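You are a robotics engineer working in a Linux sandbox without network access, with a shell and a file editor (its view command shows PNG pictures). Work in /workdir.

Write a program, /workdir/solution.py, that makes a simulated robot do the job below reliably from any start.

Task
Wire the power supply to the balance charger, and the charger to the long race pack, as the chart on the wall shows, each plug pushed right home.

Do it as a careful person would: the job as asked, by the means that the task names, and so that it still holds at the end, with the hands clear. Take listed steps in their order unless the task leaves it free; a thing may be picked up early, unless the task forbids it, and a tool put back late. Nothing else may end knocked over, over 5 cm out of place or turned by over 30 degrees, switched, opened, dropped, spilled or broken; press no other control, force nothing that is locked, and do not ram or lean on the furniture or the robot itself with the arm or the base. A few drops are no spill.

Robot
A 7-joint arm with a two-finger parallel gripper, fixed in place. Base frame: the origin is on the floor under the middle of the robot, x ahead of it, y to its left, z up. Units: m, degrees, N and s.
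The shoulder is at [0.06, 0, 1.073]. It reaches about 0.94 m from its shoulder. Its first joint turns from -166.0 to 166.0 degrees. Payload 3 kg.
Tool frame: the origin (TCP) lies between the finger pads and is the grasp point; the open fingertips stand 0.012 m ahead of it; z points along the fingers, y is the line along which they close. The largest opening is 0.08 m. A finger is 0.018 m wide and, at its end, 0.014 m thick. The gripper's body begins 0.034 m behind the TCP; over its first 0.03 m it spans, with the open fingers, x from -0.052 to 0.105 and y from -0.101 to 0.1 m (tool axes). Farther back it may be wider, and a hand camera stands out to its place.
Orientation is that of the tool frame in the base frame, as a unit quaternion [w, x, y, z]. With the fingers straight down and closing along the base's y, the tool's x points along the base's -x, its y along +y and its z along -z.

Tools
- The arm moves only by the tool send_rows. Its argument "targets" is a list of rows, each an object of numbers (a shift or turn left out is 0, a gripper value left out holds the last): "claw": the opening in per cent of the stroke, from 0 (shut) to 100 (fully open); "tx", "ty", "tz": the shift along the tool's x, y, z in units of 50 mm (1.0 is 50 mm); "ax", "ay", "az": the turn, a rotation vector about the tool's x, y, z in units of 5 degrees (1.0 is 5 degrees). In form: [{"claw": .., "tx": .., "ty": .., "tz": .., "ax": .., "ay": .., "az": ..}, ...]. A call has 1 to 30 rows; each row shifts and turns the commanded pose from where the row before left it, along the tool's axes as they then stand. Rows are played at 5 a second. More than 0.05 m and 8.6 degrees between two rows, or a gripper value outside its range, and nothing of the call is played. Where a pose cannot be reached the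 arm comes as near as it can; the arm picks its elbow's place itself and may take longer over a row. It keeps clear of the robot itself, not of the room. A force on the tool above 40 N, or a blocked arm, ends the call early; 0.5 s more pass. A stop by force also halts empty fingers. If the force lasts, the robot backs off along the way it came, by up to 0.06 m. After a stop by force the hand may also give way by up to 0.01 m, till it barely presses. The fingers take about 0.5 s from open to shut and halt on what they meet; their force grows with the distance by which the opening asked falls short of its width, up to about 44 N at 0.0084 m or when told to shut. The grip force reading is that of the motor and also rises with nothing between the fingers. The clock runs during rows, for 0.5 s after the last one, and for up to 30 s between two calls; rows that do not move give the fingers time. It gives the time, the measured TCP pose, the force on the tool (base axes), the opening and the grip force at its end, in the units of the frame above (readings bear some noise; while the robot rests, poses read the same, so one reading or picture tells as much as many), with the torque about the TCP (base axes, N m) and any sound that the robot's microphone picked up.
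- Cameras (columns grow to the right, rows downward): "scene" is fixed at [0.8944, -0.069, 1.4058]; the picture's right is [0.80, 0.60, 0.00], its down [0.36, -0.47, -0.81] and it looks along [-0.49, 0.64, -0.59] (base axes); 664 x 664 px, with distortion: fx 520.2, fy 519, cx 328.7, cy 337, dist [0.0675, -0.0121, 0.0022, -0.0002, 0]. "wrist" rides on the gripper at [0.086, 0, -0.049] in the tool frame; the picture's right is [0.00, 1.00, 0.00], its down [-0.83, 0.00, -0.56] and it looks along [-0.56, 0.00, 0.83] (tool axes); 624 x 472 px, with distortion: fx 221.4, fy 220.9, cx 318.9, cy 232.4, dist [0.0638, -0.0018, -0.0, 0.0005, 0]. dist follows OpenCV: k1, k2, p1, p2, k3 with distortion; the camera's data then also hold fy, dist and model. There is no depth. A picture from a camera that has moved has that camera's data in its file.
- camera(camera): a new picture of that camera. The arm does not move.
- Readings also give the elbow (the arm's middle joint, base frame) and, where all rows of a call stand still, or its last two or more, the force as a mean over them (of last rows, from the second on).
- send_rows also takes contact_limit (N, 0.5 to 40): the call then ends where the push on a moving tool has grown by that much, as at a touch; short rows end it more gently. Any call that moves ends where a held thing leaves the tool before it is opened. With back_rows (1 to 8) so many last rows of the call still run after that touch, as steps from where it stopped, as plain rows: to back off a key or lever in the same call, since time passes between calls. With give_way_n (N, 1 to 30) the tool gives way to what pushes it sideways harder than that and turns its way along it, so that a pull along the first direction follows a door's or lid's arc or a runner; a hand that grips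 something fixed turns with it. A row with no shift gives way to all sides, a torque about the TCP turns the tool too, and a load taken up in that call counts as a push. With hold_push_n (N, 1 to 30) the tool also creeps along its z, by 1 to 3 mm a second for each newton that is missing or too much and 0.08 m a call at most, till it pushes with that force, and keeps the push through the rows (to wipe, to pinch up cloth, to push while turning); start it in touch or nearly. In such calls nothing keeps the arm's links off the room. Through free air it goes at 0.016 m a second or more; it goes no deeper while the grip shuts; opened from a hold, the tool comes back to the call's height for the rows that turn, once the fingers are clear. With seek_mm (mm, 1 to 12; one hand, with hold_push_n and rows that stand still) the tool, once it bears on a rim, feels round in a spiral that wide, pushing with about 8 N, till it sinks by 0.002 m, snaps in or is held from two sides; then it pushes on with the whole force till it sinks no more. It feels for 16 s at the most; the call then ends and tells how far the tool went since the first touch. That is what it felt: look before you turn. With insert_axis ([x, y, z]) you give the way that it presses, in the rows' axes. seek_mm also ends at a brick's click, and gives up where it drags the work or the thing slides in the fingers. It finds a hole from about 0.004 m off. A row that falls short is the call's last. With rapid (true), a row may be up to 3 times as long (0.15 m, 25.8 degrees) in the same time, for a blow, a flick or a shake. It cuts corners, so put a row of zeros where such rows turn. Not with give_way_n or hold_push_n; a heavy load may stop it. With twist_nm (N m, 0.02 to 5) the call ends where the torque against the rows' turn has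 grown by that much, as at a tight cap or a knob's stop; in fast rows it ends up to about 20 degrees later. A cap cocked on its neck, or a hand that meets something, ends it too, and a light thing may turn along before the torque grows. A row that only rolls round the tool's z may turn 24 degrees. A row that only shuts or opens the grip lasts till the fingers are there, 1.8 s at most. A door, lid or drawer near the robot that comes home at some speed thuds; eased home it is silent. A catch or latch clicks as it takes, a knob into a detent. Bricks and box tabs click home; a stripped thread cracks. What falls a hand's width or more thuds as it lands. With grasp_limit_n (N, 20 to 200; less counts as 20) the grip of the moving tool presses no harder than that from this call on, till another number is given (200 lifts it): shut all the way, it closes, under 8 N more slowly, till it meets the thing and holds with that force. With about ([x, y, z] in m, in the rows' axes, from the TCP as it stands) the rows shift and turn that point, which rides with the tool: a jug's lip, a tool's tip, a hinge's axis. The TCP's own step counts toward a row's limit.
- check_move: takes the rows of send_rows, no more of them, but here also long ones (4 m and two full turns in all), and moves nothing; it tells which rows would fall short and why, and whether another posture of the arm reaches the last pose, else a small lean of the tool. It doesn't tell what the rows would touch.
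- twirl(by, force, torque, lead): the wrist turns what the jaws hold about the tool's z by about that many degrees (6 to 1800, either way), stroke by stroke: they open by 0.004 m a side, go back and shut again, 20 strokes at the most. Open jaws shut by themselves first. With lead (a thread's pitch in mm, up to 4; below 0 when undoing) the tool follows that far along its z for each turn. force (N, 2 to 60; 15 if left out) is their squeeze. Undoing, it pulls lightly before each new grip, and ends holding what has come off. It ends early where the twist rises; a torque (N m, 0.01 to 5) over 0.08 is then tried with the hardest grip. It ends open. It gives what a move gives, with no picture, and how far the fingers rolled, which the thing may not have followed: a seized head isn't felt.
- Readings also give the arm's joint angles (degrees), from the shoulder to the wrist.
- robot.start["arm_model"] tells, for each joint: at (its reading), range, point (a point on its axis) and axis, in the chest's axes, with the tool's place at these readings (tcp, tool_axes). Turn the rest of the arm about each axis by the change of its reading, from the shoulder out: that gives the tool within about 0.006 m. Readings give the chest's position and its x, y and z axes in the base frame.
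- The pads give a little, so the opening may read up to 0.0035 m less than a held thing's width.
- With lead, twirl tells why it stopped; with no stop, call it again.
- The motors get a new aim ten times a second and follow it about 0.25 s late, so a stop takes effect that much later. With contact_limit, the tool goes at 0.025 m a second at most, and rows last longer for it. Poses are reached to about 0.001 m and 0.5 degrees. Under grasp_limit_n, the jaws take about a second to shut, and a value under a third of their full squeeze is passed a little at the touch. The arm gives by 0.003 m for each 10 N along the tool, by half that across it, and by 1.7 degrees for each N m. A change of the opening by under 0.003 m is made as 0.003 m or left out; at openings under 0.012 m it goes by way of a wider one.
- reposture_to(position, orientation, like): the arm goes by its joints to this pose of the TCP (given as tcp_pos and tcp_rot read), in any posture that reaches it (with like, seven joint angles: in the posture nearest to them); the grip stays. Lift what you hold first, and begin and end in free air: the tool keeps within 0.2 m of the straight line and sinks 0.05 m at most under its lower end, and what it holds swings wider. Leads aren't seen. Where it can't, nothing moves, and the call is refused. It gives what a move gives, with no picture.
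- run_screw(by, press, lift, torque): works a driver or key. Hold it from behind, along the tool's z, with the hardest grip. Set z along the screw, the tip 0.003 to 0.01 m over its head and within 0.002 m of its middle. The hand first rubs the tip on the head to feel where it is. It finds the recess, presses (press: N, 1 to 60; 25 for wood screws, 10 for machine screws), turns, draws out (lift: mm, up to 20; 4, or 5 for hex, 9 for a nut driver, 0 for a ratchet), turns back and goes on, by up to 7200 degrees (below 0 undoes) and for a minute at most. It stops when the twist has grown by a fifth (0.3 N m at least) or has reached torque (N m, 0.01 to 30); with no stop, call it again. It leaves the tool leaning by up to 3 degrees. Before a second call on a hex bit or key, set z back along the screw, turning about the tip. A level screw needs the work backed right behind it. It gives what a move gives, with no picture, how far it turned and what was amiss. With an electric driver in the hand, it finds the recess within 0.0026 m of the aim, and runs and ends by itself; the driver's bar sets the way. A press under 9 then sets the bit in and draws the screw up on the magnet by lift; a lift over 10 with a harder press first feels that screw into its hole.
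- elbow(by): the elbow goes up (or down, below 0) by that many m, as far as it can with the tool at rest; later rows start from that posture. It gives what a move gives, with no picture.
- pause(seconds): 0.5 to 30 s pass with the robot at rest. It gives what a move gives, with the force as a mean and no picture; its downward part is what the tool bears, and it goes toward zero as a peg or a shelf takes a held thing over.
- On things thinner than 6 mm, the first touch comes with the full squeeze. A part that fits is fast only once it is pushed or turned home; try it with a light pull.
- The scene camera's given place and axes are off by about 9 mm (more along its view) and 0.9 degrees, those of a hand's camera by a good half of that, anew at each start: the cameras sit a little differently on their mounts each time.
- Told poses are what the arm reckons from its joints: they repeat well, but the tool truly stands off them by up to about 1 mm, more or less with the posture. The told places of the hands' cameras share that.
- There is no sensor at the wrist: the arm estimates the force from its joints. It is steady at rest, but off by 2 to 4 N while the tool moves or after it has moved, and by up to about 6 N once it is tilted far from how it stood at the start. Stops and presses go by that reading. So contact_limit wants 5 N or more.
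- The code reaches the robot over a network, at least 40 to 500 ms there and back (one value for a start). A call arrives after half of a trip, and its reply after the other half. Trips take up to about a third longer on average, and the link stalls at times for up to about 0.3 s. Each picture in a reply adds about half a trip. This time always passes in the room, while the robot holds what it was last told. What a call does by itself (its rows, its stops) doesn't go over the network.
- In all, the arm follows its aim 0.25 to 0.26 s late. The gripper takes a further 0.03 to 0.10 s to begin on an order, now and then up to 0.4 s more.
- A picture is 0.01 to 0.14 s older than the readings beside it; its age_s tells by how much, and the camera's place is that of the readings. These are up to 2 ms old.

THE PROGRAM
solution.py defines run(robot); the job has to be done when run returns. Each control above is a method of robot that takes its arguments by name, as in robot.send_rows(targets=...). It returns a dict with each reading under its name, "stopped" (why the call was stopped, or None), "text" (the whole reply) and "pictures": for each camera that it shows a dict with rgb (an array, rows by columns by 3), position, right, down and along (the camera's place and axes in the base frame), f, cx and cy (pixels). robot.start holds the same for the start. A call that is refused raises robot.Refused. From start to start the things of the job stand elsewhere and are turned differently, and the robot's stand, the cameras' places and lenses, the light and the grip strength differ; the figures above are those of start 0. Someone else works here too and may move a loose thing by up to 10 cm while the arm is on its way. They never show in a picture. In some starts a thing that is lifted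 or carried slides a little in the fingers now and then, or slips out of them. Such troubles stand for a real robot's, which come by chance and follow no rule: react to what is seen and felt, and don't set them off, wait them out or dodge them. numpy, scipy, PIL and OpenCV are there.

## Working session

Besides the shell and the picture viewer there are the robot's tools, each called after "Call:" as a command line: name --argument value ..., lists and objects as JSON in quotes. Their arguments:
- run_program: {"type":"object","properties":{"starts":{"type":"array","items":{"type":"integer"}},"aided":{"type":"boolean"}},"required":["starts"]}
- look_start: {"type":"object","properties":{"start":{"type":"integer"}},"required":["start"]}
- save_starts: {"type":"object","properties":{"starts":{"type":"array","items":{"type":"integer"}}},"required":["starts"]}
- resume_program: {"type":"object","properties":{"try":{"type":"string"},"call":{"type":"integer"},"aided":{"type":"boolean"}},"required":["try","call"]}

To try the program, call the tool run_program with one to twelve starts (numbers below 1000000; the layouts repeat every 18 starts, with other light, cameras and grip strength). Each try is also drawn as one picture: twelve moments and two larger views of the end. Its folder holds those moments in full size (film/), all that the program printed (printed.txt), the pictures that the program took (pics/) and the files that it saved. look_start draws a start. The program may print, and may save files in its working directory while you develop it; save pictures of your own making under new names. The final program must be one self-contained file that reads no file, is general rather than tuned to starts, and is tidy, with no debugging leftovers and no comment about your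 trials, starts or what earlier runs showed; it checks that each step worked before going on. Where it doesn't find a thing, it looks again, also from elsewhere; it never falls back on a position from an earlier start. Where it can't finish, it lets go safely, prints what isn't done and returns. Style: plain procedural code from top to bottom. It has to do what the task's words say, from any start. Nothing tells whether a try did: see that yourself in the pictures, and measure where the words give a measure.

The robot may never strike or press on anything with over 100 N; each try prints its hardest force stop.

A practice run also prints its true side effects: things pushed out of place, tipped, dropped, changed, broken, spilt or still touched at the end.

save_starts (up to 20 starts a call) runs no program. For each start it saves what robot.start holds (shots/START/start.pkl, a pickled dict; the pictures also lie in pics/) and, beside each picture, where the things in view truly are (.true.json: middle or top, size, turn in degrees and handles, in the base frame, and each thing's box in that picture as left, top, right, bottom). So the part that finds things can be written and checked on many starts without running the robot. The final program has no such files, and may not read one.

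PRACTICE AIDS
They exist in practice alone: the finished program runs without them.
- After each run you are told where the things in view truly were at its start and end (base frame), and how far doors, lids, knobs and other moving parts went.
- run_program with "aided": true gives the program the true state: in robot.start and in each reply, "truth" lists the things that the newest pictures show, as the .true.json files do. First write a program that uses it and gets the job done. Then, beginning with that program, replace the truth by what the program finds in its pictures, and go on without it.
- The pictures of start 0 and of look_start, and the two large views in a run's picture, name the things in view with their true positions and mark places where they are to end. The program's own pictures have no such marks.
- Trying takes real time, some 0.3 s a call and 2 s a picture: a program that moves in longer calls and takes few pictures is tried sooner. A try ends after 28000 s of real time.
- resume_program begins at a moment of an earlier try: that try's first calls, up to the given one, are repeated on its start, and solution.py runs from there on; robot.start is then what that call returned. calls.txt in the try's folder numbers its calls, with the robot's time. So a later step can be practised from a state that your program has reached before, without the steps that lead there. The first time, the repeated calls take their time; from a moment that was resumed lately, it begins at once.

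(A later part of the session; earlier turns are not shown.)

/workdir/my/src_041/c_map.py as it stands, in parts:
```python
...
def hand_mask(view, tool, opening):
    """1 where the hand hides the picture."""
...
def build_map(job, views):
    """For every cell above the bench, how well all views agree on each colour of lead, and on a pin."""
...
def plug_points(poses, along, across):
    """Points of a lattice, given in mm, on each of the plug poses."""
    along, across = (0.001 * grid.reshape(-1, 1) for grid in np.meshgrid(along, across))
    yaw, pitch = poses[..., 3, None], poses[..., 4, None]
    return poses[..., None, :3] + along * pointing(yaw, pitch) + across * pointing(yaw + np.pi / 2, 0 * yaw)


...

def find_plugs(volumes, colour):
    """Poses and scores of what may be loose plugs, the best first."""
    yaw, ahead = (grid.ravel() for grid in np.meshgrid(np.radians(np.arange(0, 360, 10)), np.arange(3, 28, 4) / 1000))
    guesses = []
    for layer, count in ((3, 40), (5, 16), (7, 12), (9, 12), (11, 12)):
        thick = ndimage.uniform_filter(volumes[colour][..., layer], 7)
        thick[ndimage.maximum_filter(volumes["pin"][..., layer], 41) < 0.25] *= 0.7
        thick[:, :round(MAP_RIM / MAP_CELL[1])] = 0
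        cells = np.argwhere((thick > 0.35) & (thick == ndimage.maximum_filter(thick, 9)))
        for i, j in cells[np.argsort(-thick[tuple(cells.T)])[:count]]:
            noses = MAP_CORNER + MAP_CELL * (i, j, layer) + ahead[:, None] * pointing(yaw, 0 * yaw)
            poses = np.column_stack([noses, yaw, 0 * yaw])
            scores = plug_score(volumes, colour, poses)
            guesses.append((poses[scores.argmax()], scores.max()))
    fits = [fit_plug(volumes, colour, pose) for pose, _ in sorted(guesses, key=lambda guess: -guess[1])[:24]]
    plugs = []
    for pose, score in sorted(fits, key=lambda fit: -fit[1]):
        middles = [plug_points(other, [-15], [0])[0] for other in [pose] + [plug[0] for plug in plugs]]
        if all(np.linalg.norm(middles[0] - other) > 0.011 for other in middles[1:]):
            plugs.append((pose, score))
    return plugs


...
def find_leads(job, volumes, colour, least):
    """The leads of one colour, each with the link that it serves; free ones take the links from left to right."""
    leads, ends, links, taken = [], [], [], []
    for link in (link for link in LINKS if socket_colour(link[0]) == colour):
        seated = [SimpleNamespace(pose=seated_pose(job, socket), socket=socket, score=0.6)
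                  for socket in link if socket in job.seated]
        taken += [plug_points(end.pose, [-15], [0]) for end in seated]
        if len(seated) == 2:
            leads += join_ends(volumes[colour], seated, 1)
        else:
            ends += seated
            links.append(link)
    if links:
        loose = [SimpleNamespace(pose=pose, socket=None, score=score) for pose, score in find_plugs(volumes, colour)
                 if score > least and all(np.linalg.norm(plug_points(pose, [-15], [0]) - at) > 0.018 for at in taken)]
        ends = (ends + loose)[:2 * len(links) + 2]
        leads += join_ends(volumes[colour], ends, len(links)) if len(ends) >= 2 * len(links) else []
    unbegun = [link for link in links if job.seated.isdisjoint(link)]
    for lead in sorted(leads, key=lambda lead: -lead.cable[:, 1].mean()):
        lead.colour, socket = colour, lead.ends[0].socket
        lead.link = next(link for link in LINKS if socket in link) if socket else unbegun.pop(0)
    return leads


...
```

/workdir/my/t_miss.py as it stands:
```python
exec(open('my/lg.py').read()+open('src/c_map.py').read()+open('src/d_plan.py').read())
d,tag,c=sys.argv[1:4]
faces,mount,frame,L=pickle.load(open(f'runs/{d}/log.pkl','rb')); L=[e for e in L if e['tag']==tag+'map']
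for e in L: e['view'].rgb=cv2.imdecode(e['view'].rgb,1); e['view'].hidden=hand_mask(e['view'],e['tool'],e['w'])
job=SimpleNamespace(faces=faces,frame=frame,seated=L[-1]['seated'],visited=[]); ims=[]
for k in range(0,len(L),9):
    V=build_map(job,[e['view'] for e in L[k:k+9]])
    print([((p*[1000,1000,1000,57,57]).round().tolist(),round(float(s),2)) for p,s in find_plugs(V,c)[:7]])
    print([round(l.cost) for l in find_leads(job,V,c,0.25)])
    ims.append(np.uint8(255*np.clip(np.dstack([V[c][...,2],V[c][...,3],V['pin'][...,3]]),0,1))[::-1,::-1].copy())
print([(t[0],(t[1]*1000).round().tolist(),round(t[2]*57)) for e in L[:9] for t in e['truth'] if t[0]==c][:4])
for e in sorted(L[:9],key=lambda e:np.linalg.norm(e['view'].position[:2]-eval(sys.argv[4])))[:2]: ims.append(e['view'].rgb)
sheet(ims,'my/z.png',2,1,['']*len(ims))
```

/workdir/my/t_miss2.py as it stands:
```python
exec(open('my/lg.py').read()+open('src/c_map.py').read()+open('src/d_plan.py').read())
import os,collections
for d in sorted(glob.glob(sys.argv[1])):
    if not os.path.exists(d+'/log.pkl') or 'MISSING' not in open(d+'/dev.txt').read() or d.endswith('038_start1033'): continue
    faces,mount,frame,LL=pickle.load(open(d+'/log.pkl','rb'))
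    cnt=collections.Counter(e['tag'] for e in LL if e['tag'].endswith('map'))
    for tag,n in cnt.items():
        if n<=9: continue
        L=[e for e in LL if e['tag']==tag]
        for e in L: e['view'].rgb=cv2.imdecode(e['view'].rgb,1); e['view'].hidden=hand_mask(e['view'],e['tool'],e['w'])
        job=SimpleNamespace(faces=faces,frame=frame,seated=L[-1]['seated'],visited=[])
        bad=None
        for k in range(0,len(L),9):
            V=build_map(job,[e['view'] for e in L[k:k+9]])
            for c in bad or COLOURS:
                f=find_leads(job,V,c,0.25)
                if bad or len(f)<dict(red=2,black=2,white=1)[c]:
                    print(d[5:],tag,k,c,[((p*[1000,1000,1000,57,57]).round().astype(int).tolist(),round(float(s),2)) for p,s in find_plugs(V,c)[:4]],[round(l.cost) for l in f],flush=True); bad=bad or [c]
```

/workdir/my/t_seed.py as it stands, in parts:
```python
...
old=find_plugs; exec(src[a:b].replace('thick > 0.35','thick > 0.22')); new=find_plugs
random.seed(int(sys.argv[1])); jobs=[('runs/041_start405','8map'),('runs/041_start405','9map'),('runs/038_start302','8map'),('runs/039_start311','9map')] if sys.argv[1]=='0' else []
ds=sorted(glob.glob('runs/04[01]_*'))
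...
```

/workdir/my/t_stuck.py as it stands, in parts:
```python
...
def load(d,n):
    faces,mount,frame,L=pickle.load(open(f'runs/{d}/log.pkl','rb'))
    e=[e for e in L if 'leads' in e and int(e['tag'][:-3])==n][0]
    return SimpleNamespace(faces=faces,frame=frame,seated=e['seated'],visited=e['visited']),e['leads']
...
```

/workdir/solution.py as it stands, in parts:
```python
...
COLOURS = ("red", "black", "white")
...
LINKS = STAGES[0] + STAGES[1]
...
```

```bash
cd /workdir && python3 - <<'E'
s=open('src/c_map.py').read()
s=s.replace('''def find_plugs(volumes, colour):
    """Poses and scores of what may be loose plugs, the best first."""''','''def find_plugs(volumes, colour, least):
    """Poses and scores of what may be loose plugs, the best first, down to the least score."""''')
s=s.replace("cells = np.argwhere((thick > 0.35) &","cells = np.argwhere((thick > least + 0.1) &")
s=s.replace("        if all(np.linalg.norm(middles[0] - other) > 0.011 for other in middles[1:]):","        if score > least and all(np.linalg.norm(middles[0] - other) > 0.011 for other in middles[1:]):")
s=s.replace('''        loose = [SimpleNamespace(pose=pose, socket=None, score=score) for pose, score in find_plugs(volumes, colour)
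                 if score > least and all(np.linalg.norm(plug_points(pose, [-15], [0]) - at) > 0.018 for at in taken)]''','''        loose = [SimpleNamespace(pose=pose, socket=None, score=score)
                 for pose, score in find_plugs(volumes, colour, least)
                 if all(np.linalg.norm(plug_points(pose, [-15], [0]) - at) > 0.018 for at in taken)]''')
open('src/c_map.py','w').write(s)
E
sed -i 's/find_plugs(V,c)/find_plugs(V,c,0.25)/' my/t_miss.py my/t_miss2.py
cat > my/t_looks.py <<'E'
exec(open('my/lg.py').read()+open('src/c_map.py').read()+open('src/d_plan.py').read())
for d,tag in [('041_start405','8map'),('040_start351','7map'),('038_start302','8map'),('041_start375','1map'),('041_start369','3map'),('040_start351','2map'),('041_start359','9map'),('038_start1033','7map'),('032_start117','15map')]:
    faces,mount,frame,LL=pickle.load(open('runs/'+d+'/log.pkl','rb'))
    L=[e for e in LL if e['tag']==tag][:9]
    for e in L: e['view'].rgb=cv2.imdecode(e['view'].rgb,1); e['view'].hidden=hand_mask(e['view'],e['tool'],e['w'])
    job=SimpleNamespace(faces=faces,frame=frame,seated=L[-1]['seated'],visited=[])
    V=build_map(job,[e['view'] for e in L])
    for least in (0.25,0.2,0.1):
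        ls=[l for c in COLOURS for l in find_leads(job,V,c,least)]
        print(d,tag,least,len(ls),' '.join('%s%d:%.0f[%s]'%(l.colour[0],LINKS.index(l.link),l.cost,';'.join('%d,%d'%tuple(e.pose[:2]*1000) for e in l.ends if not e.socket)) for l in ls),flush=True)
E
timeout 560 python3 my/t_looks.py; sh my/mk.sh; awk 'length>120' solution.py
python3 - <<'E'
import ast,re,collections
s=open('/workdir/solution.py').read(); t=ast.parse(s)
names=collections.Counter(n.id for n in ast.walk(t) if isinstance(n,ast.Name) and isinstance(n.ctx,ast.Load))
top=[n.name for n in t.body if isinstance(n,(ast.FunctionDef,ast.ClassDef))]+[x.id for n in t.body if isinstance(n,ast.Assign) for x in n.targets]+[(a.asname or a.name) for n in t.body if isinstance(n,(ast.Import,ast.ImportFrom)) for a in n.names]
print('unused top-level:',[n for n in top if not names[n]])
for f in [n for n in ast.walk(t) if isinstance(n,ast.FunctionDef)]:
    st={n.id for n in ast.walk(f) if isinstance(n,ast.Name) and isinstance(n.ctx,ast.Store)}|{a.arg for a in f.args.args}
    ld={n.id for n in ast.walk(f) if isinstance(n,ast.Name) and isinstance(n.ctx,ast.Load)}
    if st-ld-{'_'}: print(f.name,st-ld-{'_'})
print(re.findall(r'.*(?:open\(|truth|pickle|print\().*',s))
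E
```

```text
041_start405 8map 0.25 4 r0:8[] r2:5[-141,-111;-102,-227] b1:14[] w3:11[-67,-351;-51,-31]
041_start405 8map 0.2 5 r0:8[] r2:5[-141,-111;-102,-227] b1:14[] b4:18[-190,-340;-115,-239] w3:11[-67,-351;-51,-31]
041_start405 8map 0.1 5 r0:8[] r2:5[-141,-111;-102,-227] b1:14[] b4:18[-190,-340;-115,-239] w3:11[-67,-351;-51,-31]
040_start351 7map 0.25 4 r0:8[] r2:5[-135,-120;-112,-271] b1:12[] b4:12[-132,-296;-190,-340]
040_start351 7map 0.2 5 r0:8[] r2:5[-135,-120;-112,-271] b1:12[] b4:12[-132,-296;-190,-340] w3:16[-53,-185;-15,-396]
040_start351 7map 0.1 5 r0:8[] r2:5[-135,-120;-112,-271] b1:12[] b4:12[-132,-296;-190,-340] w3:16[-53,-185;-15,-396]
038_start302 8map 0.25 5 r0:8[] r2:6[-162,-61] b1:13[] b4:20[-254,-356;-160,-267] w3:8[-128,-334;-39,-337]
038_start302 8map 0.2 5 r0:8[] r2:6[-162,-61] b1:13[] b4:20[-254,-356;-160,-267] w3:8[-128,-334;-39,-337]
038_start302 8map 0.1 5 r0:8[] r2:6[-162,-61] b1:13[] b4:20[-254,-356;-160,-267] w3:8[-128,-334;-39,-337]
041_start375 1map 0.25 5 r0:7[-175,170;-143,248] r2:5[-49,-58;-40,-142] b1:6[-70,14;-24,85] b4:14[-161,-271;-160,-355] w3:8[-57,-303;-70,-220]
041_start375 1map 0.2 5 r0:7[-175,170;-143,248] r2:5[-49,-58;-40,-142] b1:6[-70,14;-24,85] b4:14[-161,-271;-160,-355] w3:8[-57,-303;-70,-220]
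041_start375 1map 0.1 5 r0:7[-175,170;-143,248] r2:5[-49,-58;-40,-142] b1:6[-70,14;-24,85] b4:14[-161,-271;-160,-355] w3:8[-57,-303;-70,-220]
041_start369 3map 0.25 5 r0:6[-108,177;-120,260] r2:5[-57,-152;-49,-236] b1:10[] b4:13[-190,-340;-156,-263] w3:11[-40,-191;-46,-275]
041_start369 3map 0.2 5 r0:6[-108,177;-120,260] r2:5[-57,-152;-49,-236] b1:10[] b4:13[-190,-340;-156,-263] w3:11[-40,-191;-46,-275]
041_start369 3map 0.1 5 r0:6[-108,177;-120,260] r2:5[-57,-152;-49,-236] b1:10[] b4:13[-190,-340;-156,-263] w3:11[-40,-191;-46,-275]
040_start351 2map 0.25 5 r0:6[-107,178;-119,261] r2:4[-57,-152;-49,-236] b1:8[-76,29] b4:14[-190,-340;-156,-263] w3:9[-40,-191;-46,-275]
040_start351 2map 0.2 5 r0:6[-107,178;-119,261] r2:4[-57,-152;-49,-236] b1:8[-76,29] b4:14[-190,-340;-156,-263] w3:9[-40,-191;-46,-275]
040_start351 2map 0.1 5 r0:6[-107,178;-119,261] r2:4[-57,-152;-49,-236] b1:8[-76,29] b4:14[-190,-340;-156,-263] w3:9[-40,-191;-46,-275]
041_start359 9map 0.25 5 r0:8[] r2:5[-197,-94;-109,-134] b1:8[-114,-18;-89,-95] b4:6[-82,-417;-153,-450] w3:8[-92,-292;-82,-205]
041_start359 9map 0.2 5 r0:8[] r2:5[-197,-94;-109,-134] b1:8[-114,-18;-89,-95] b4:6[-82,-417;-153,-450] w3:8[-92,-292;-82,-205]
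041_start359 9map 0.1 5 r0:8[] r2:5[-197,-94;-109,-134] b1:8[-114,-18;-89,-95] b4:6[-82,-417;-153,-450] w3:8[-92,-292;-82,-205]
038_start1033 7map 0.25 4 r0:8[] r2:7[-91,-183] b1:13[] w3:11[-150,-431;-166,-335]
038_start1033 7map 0.2 4 r0:8[] r2:7[-91,-183] b1:13[] w3:11[-150,-431;-166,-335]
038_start1033 7map 0.1 4 r0:8[] r2:7[-91,-183] b1:13[] w3:11[-150,-431;-166,-335]
032_start117 15map 0.25 4 r0:8[] b1:12[] b4:18[-186,-265;-190,-339] w3:8[-170,-180;-126,-414]
032_start117 15map 0.2 4 r0:8[] b1:12[] b4:18[-186,-265;-190,-339] w3:8[-170,-180;-126,-414]
032_start117 15map 0.1 4 r0:8[] b1:12[] b4:18[-186,-265;-190,-339] w3:8[-170,-180;-126,-414]
unused top-level: ['run']
['        print(f"The hand is not clear: {problem}.")', '                print("All five leads are plugged in as the chart shows.")', '        print(f"Not finished: {problem}. Sockets without a plug: {\', \'.join(empty) or \'none, but this is unchecked\'}.")']
```

```bash
cd /workdir && cmp solution.py my/clean.py && cp -r src my/src_042 && md5sum solution.py && ls runs | grep -E 'start(5[0-2][0-9])$'
```

```text
690773455a5fe4edfdd66205e394b2c2  solution.py
```

Call:
run_program --starts '[504,505,506,507,508,509,510,511,512]'

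```text
start 504: the program ran to its end; ended at 1221 s after 601 calls; force stops 1, the hardest at 40 N; side effects: none; picture: runs/042_start504/film.png
truly, at the start (base frame, m): red charging lead middle [0.129, 0.648, 0.753]; red lead plug middle [0.158, 0.759, 0.755], turned -37.0 degrees; red lead plug middle [0.226, 0.708, 0.755], turned -37.0 degrees; black charging lead middle [0.187, 0.458, 0.751]; black lead plug middle [0.261, 0.544, 0.755], turned -62.0 degrees; black lead plug middle [0.3, 0.47, 0.755], turned -62.0 degrees; red charging lead middle [0.358, 0.414, 0.753]; red lead plug middle [0.347, 0.528, 0.755], turned -16.0 degrees; red lead plug middle [0.428, 0.505, 0.755], turned -16.0 degrees; white charging lead middle [0.505, 0.354, 0.753]; white lead plug middle [0.554, 0.453, 0.755], turned -48.0 degrees; white lead plug middle [0.61, 0.391, 0.755], turned -48.0 degrees; black charging lead middle [0.438, 0.273, 0.753]; black lead plug middle [0.528, 0.343, 0.756], turned -74.0 degrees; black lead plug middle [0.552, 0.262, 0.755], turned -74.0 degrees
truly, at the end (base frame, m): red charging lead middle [0.252, 0.646, 0.772]; red lead plug middle [0.268, 0.77, 0.792], turned -45.0 degrees; red lead plug middle [0.376, 0.662, 0.792], turned -45.0 degrees; black charging lead middle [0.279, 0.618, 0.773]; black lead plug middle [0.296, 0.741, 0.792], turned -45.0 degrees; black lead plug middle [0.403, 0.635, 0.792], turned -45.0 degrees; red charging lead middle [0.452, 0.454, 0.771]; red lead plug middle [0.451, 0.587, 0.792], turned -45.0 degrees; red lead plug middle [0.586, 0.452, 0.792], turned -45.0 degrees; white charging lead middle [0.494, 0.405, 0.773]; white lead plug middle [0.502, 0.53, 0.792], turned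 -45.0 degrees; white lead plug middle [0.615, 0.417, 0.792], turned -45.0 degrees; black charging lead middle [0.506, 0.416, 0.777]; black lead plug middle [0.478, 0.56, 0.792], turned -45.0 degrees; black lead plug middle [0.649, 0.388, 0.792], turned -45.0 degrees
All five leads are plugged in as the chart shows.

start 505: the program ran to its end; ended at 934 s after 468 calls; force stops 0; side effects: none; picture: runs/042_start505/film.png
truly, at the start (base frame, m): red charging lead middle [-0.045, 0.617, 0.753]; red lead plug middle [0.035, 0.697, 0.755], turned -67.0 degrees; red lead plug middle [0.068, 0.62, 0.755], turned -67.0 degrees; black charging lead middle [0.045, 0.514, 0.752]; black lead plug middle [0.134, 0.586, 0.755], turned -73.0 degrees; black lead plug middle [0.159, 0.505, 0.755], turned -73.0 degrees; red charging lead middle [0.177, 0.516, 0.756]; red lead plug middle [0.174, 0.634, 0.755], turned -51.0 degrees; red lead plug middle [0.227, 0.569, 0.755], turned -51.0 degrees; white charging lead middle [0.386, 0.27, 0.753]; white lead plug middle [0.39, 0.381, 0.755], turned -24.0 degrees; white lead plug middle [0.466, 0.346, 0.755], turned -24.0 degrees; black charging lead middle [0.483, 0.224, 0.753]; black lead plug middle [0.534, 0.326, 0.755], turned -48.0 degrees; black lead plug middle [0.59, 0.263, 0.755], turned -48.0 degrees
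truly, at the end (base frame, m): red charging lead middle [0.146, 0.61, 0.773]; red lead plug middle [0.161, 0.734, 0.792], turned -45.0 degrees; red lead plug middle [0.27, 0.626, 0.792], turned -45.0 degrees; black charging lead middle [0.174, 0.583, 0.772]; black lead plug middle [0.19, 0.706, 0.792], turned -45.0 degrees; black lead plug middle [0.297, 0.599, 0.792], turned -45.0 degrees; red charging lead middle [0.365, 0.409, 0.789]; red lead plug middle [0.345, 0.551, 0.792], turned -45.0 degrees; red lead plug middle [0.48, 0.416, 0.792], turned -45.0 degrees; white charging lead middle [0.386, 0.372, 0.771]; white lead plug middle [0.396, 0.495, 0.792], turned -45.0 degrees; white lead plug middle [0.509, 0.382, 0.792], turned -45.0 degrees; black charging lead middle [0.399, 0.381, 0.78]; black lead plug middle [0.372, 0.524, 0.792], turned -45.0 degrees; black lead plug middle [0.543, 0.352, 0.792], turned -45.0 degrees
All five leads are plugged in as the chart shows.

start 506: the program ran to its end; ended at 817 s after 412 calls; force stops 0; side effects: none; picture: runs/042_start506/film.png
truly, at the start (base frame, m): red charging lead middle [0.023, 0.589, 0.752]; red lead plug middle [0.116, 0.655, 0.755], turned -76.0 degrees; red lead plug middle [0.136, 0.573, 0.755], turned -76.0 degrees; black charging lead middle [0.162, 0.523, 0.753]; black lead plug middle [0.262, 0.578, 0.755], turned -83.0 degrees; black lead plug middle [0.272, 0.495, 0.755], turned -83.0 degrees; red charging lead middle [0.293, 0.501, 0.756]; red lead plug middle [0.318, 0.617, 0.755], turned -64.0 degrees; red lead plug middle [0.355, 0.541, 0.755], turned -64.0 degrees; white charging lead middle [0.352, 0.307, 0.753]; white lead plug middle [0.447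, 0.363, 0.755], turned -82.0 degrees; white lead plug middle [0.459, 0.28, 0.755], turned -82.0 degrees; black charging lead middle [0.517, 0.209, 0.753]; black lead plug middle [0.612, 0.273, 0.755], turned -77.0 degrees; black lead plug middle [0.63, 0.191, 0.755], turned -77.0 degrees
truly, at the end (base frame, m): red charging lead middle [0.251, 0.575, 0.774]; red lead plug middle [0.268, 0.699, 0.792], turned -45.0 degrees; red lead plug middle [0.376, 0.591, 0.792], turned -45.0 degrees; black charging lead middle [0.279, 0.548, 0.771]; black lead plug middle [0.296, 0.671, 0.792], turned -45.0 degrees; black lead plug middle [0.403, 0.564, 0.792], turned -45.0 degrees; red charging lead middle [0.472, 0.375, 0.781]; red lead plug middle [0.451, 0.516, 0.792], turned -45.0 degrees; red lead plug middle [0.586, 0.381, 0.792], turned -45.0 degrees; white charging lead middle [0.493, 0.337, 0.77]; white lead plug middle [0.502, 0.46, 0.792], turned -45.0 degrees; white lead plug middle [0.615, 0.347, 0.792], turned -45.0 degrees; black charging lead middle [0.506, 0.346, 0.778]; black lead plug middle [0.478, 0.489, 0.792], turned -45.0 degrees; black lead plug middle [0.649, 0.317, 0.792], turned -45.0 degrees
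All five leads are plugged in as the chart shows.

start 507: the program ran to its end; ended at 975 s after 466 calls; force stops 0; side effects: none; picture: runs/042_start507/film.png
truly, at the start (base frame, m): red charging lead middle [0.092, 0.575, 0.752]; red lead plug middle [0.127, 0.688, 0.755], turned -33.0 degrees; red lead plug middle [0.179, 0.637, 0.755], turned -32.0 degrees; black charging lead middle [0.21, 0.56, 0.753]; black lead plug middle [0.294, 0.637, 0.755], turned -69.0 degrees; black lead plug middle [0.324, 0.558, 0.755], turned -69.0 degrees; red charging lead middle [0.347, 0.413, 0.753]; red lead plug middle [0.36, 0.525, 0.755], turned -26.0 degrees; red lead plug middle [0.435, 0.487, 0.756], turned -30.0 degrees; white charging lead middle [0.45, 0.396, 0.753]; white lead plug middle [0.545, 0.452, 0.755], turned -81.0 degrees; white lead plug middle [0.558, 0.369, 0.755], turned -81.0 degrees; black charging lead middle [0.511, 0.182, 0.752]; black lead plug middle [0.534, 0.293, 0.755], turned -34.0 degrees; black lead plug middle [0.604, 0.247, 0.755], turned -33.0 degrees
truly, at the end (base frame, m): red charging lead middle [0.287, 0.611, 0.773]; red lead plug middle [0.303, 0.734, 0.792], turned -45.0 degrees; red lead plug middle [0.411, 0.626, 0.792], turned -45.0 degrees; black charging lead middle [0.315, 0.583, 0.772]; black lead plug middle [0.331, 0.706, 0.792], turned -45.0 degrees; black lead plug middle [0.438, 0.599, 0.792], turned -45.0 degrees; red charging lead middle [0.487, 0.417, 0.776]; red lead plug middle [0.486, 0.551, 0.792], turned -45.0 degrees; red lead plug middle [0.621, 0.416, 0.792], turned -45.0 degrees; white charging lead middle [0.527, 0.372, 0.771]; white lead plug middle [0.538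, 0.495, 0.792], turned -45.0 degrees; white lead plug middle [0.651, 0.382, 0.792], turned -45.0 degrees; black charging lead middle [0.541, 0.38, 0.78]; black lead plug middle [0.513, 0.524, 0.792], turned -45.0 degrees; black lead plug middle [0.685, 0.353, 0.792], turned -45.0 degrees
All five leads are plugged in as the chart shows.

start 508: the program ran to its end; ended at 1209 s after 527 calls; force stops 2, the hardest at 40 N; side effects: none; picture: runs/042_start508/film.png
truly, at the start (base frame, m): red charging lead middle [0.416, 0.511, 0.753]; red lead plug middle [0.516, 0.566, 0.755], turned -83.0 degrees; red lead plug middle [0.526, 0.482, 0.755], turned -83.0 degrees; black charging lead middle [0.438, 0.408, 0.753]; black lead plug middle [0.55, 0.388, 0.755], turned -122.0 degrees; black lead plug middle [0.506, 0.316, 0.755], turned -122.0 degrees; red charging lead middle [0.388, 0.17, 0.753]; red lead plug middle [0.484, 0.232, 0.755], turned -79.0 degrees; red lead plug middle [0.5, 0.149, 0.755], turned -79.0 degrees; white charging lead middle [0.379, 0.066, 0.753]; white lead plug middle [0.474, 0.112, 0.755], turned -90.0 degrees; white lead plug middle [0.489, 0.028, 0.755], turned -87.0 degrees; black charging lead middle [0.37, 0.044, 0.753]; black lead plug middle [0.483, 0.062, 0.755], turned -102.0 degrees; black lead plug middle [0.463, -0.02, 0.755], turned -103.0 degrees
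truly, at the end (base frame, m): red charging lead middle [0.485, 0.381, 0.774]; red lead plug middle [0.583, 0.455, 0.792], turned -91.0 degrees; red lead plug middle [0.583, 0.302, 0.792], turned -90.0 degrees; black charging lead middle [0.485, 0.34, 0.771]; black lead plug middle [0.583, 0.415, 0.792], turned -90.0 degrees; black lead plug middle [0.583, 0.264, 0.792], turned -90.0 degrees; red charging lead middle [0.49, 0.101, 0.776]; red lead plug middle [0.583, 0.196, 0.792], turned -90.0 degrees; red lead plug middle [0.583, 0.005, 0.792], turned -90.0 degrees; white charging lead middle [0.486, 0.04, 0.771]; white lead plug middle [0.58, 0.12, 0.792], turned -90.0 degrees; white lead plug middle [0.58, -0.04, 0.792], turned -90.0 degrees; black charging lead middle [0.503, 0.037, 0.776]; black lead plug middle [0.583, 0.158, 0.792], turned -90.0 degrees; black lead plug middle [0.583, -0.085, 0.792], turned -90.0 degrees
All five leads are plugged in as the chart shows.

start 509: the program ran to its end; ended at 1059 s after 521 calls; force stops 1, the hardest at 40 N; side effects: none; picture: runs/042_start509/film.png
truly, at the start (base frame, m): red charging lead middle [0.047, 0.565, 0.752]; red lead plug middle [0.102, 0.665, 0.755], turned -51.0 degrees; red lead plug middle [0.155, 0.6, 0.755], turned -51.0 degrees; black charging lead middle [0.156, 0.478, 0.752]; black lead plug middle [0.236, 0.559, 0.755], turned -66.0 degrees; black lead plug middle [0.27, 0.482, 0.755], turned -66.0 degrees; red charging lead middle [0.307, 0.386, 0.753]; red lead plug middle [0.38, 0.474, 0.755], turned -62.0 degrees; red lead plug middle [0.42, 0.4, 0.755], turned -62.0 degrees; white charging lead middle [0.425, 0.278, 0.755]; white lead plug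 middle [0.483, 0.361, 0.755], turned -48.0 degrees; white lead plug middle [0.539, 0.298, 0.755], turned -48.0 degrees; black charging lead middle [0.415, 0.169, 0.752]; black lead plug middle [0.41, 0.283, 0.755], turned -19.0 degrees; black lead plug middle [0.49, 0.255, 0.755], turned -19.0 degrees
truly, at the end (base frame, m): red charging lead middle [0.252, 0.575, 0.773]; red lead plug middle [0.268, 0.699, 0.792], turned -45.0 degrees; red lead plug middle [0.376, 0.591, 0.792], turned -45.0 degrees; black charging lead middle [0.28, 0.548, 0.772]; black lead plug middle [0.296, 0.671, 0.792], turned -45.0 degrees; black lead plug middle [0.403, 0.564, 0.792], turned -45.0 degrees; red charging lead middle [0.451, 0.384, 0.773]; red lead plug middle [0.451, 0.516, 0.792], turned -45.0 degrees; red lead plug middle [0.586, 0.381, 0.792], turned -45.0 degrees; white charging lead middle [0.486, 0.347, 0.773]; white lead plug middle [0.502, 0.46, 0.792], turned -45.0 degrees; white lead plug middle [0.615, 0.347, 0.792], turned -45.0 degrees; black charging lead middle [0.506, 0.344, 0.782]; black lead plug middle [0.478, 0.489, 0.792], turned -45.0 degrees; black lead plug middle [0.649, 0.317, 0.792], turned -45.0 degrees
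All five leads are plugged in as the chart shows.

start 510: the program ran to its end; ended at 1162 s after 548 calls; force stops 1, the hardest at 40 N; side effects: none; picture: runs/042_start510/film.png
truly, at the start (base frame, m): red charging lead middle [0.014, 0.643, 0.753]; red lead plug middle [0.089, 0.729, 0.755], turned -63.0 degrees; red lead plug middle [0.127, 0.655, 0.755], turned -63.0 degrees; black charging lead middle [0.208, 0.563, 0.753]; black lead plug middle [0.253, 0.668, 0.755], turned -45.0 degrees; black lead plug middle [0.313, 0.608, 0.755], turned -45.0 degrees; red charging lead middle [0.236, 0.473, 0.753]; red lead plug middle [0.247, 0.577, 0.755], turned -18.0 degrees; red lead plug middle [0.327, 0.551, 0.755], turned -18.0 degrees; white charging lead middle [0.248, 0.377, 0.752]; white lead plug middle [0.31, 0.469, 0.755], turned -56.0 degrees; white lead plug middle [0.357, 0.399, 0.755], turned -56.0 degrees; black charging lead middle [0.4, 0.274, 0.753]; black lead plug middle [0.45, 0.377, 0.755], turned -47.0 degrees; black lead plug middle [0.507, 0.315, 0.755], turned -47.0 degrees
truly, at the end (base frame, m): red charging lead middle [0.146, 0.682, 0.772]; red lead plug middle [0.161, 0.805, 0.792], turned -45.0 degrees; red lead plug middle [0.27, 0.697, 0.792], turned -45.0 degrees; black charging lead middle [0.175, 0.653, 0.773]; black lead plug middle [0.19, 0.777, 0.792], turned -46.0 degrees; black lead plug middle [0.297, 0.67, 0.792], turned -45.0 degrees; red charging lead middle [0.341, 0.495, 0.774]; red lead plug middle [0.345, 0.622, 0.792], turned -45.0 degrees; red lead plug middle [0.48, 0.487, 0.792], turned -45.0 degrees; white charging lead middle [0.386, 0.443, 0.771]; white lead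 plug middle [0.396, 0.566, 0.792], turned -45.0 degrees; white lead plug middle [0.509, 0.453, 0.792], turned -45.0 degrees; black charging lead middle [0.401, 0.452, 0.775]; black lead plug middle [0.372, 0.595, 0.792], turned -45.0 degrees; black lead plug middle [0.543, 0.423, 0.792], turned -45.0 degrees
All five leads are plugged in as the chart shows.

start 511: the program ran to its end; ended at 1036 s after 493 calls; force stops 0; side effects: none; picture: runs/042_start511/film.png
truly, at the start (base frame, m): red charging lead middle [0.126, 0.64, 0.753]; red lead plug middle [0.151, 0.752, 0.755], turned -34.0 degrees; red lead plug middle [0.22, 0.704, 0.755], turned -34.0 degrees; black charging lead middle [0.219, 0.514, 0.753]; black lead plug middle [0.273, 0.614, 0.755], turned -50.0 degrees; black lead plug middle [0.327, 0.549, 0.755], turned -50.0 degrees; red charging lead middle [0.357, 0.381, 0.753]; red lead plug middle [0.388, 0.491, 0.755], turned -37.0 degrees; red lead plug middle [0.455, 0.44, 0.755], turned -37.0 degrees; white charging lead middle [0.549, 0.295, 0.753]; white lead plug middle [0.561, 0.399, 0.755], turned -30.0 degrees; white lead plug middle [0.634, 0.357, 0.755], turned -30.0 degrees; black charging lead middle [0.398, 0.26, 0.752]; black lead plug middle [0.481, 0.338, 0.755], turned -69.0 degrees; black lead plug middle [0.512, 0.259, 0.755], turned -69.0 degrees; teal club t-shirt middle [0.817, 0.049, 0.798], its own corners (two of the hem, then the upper outer ends) [[0.889, -0.012, 0.757], [0.796, 0.043, 0.756], [0.965, 0.084, 0.766], [0.824, -0.042, 0.755]], the middle of its top edge [0.762, 0.15, 0.758], 12% lying open
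truly, at the end (base frame, m): red charging lead middle [0.287, 0.61, 0.773]; red lead plug middle [0.303, 0.734, 0.792], turned -45.0 degrees; red lead plug middle [0.411, 0.626, 0.792], turned -45.0 degrees; black charging lead middle [0.315, 0.583, 0.771]; black lead plug middle [0.331, 0.706, 0.792], turned -45.0 degrees; black lead plug middle [0.438, 0.599, 0.792], turned -45.0 degrees; red charging lead middle [0.487, 0.419, 0.771]; red lead plug middle [0.486, 0.551, 0.792], turned -45.0 degrees; red lead plug middle [0.621, 0.416, 0.792], turned -45.0 degrees; white charging lead middle [0.529, 0.374, 0.775]; white lead plug middle [0.537, 0.495, 0.792], turned -45.0 degrees; white lead plug middle [0.651, 0.382, 0.792], turned -45.0 degrees; black charging lead middle [0.541, 0.381, 0.777]; black lead plug middle [0.513, 0.524, 0.792], turned -45.0 degrees; black lead plug middle [0.685, 0.353, 0.792], turned -45.0 degrees
All five leads are plugged in as the chart shows.

start 512: the program ran to its end; ended at 1021 s after 495 calls; force stops 0; side effects: none; picture: runs/042_start512/film.png
truly, at the start (base frame, m): red charging lead middle [-0.006, 0.67, 0.752]; red lead plug middle [0.081, 0.744, 0.755], turned -71.0 degrees; red lead plug middle [0.108, 0.664, 0.755], turned -71.0 degrees; black charging lead middle [0.221, 0.466, 0.752]; black lead plug middle [0.23, 0.579, 0.755], turned -26.0 degrees; black lead plug middle [0.305, 0.542, 0.755], turned -26.0 degrees; red charging lead middle [0.261, 0.537, 0.753]; red lead plug middle [0.301, 0.648, 0.755], turned -49.0 degrees; red lead plug middle [0.357, 0.585, 0.755], turned -49.0 degrees; white charging lead middle [0.378, 0.391, 0.753]; white lead plug middle [0.382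, 0.502, 0.755], turned -24.0 degrees; white lead plug middle [0.458, 0.467, 0.755], turned -24.0 degrees; black charging lead middle [0.505, 0.272, 0.753]; black lead plug middle [0.565, 0.368, 0.755], turned -53.0 degrees; black lead plug middle [0.615, 0.301, 0.755], turned -53.0 degrees
truly, at the end (base frame, m): red charging lead middle [0.217, 0.682, 0.772]; red lead plug middle [0.232, 0.805, 0.792], turned -45.0 degrees; red lead plug middle [0.34, 0.697, 0.792], turned -45.0 degrees; black charging lead middle [0.244, 0.653, 0.773]; black lead plug middle [0.261, 0.777, 0.792], turned -45.0 degrees; black lead plug middle [0.367, 0.67, 0.792], turned -45.0 degrees; red charging lead middle [0.419, 0.486, 0.775]; red lead plug middle [0.415, 0.622, 0.792], turned -45.0 degrees; red lead plug middle [0.55, 0.487, 0.792], turned -45.0 degrees; white charging lead middle [0.457, 0.443, 0.771]; white lead plug middle [0.467, 0.566, 0.792], turned -45.0 degrees; white lead plug middle [0.58, 0.453, 0.792], turned -45.0 degrees; black charging lead middle [0.47, 0.451, 0.78]; black lead plug middle [0.442, 0.595, 0.792], turned -45.0 degrees; black lead plug middle [0.614, 0.423, 0.792], turned -44.0 degrees
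All five leads are plugged in as the chart shows.
```

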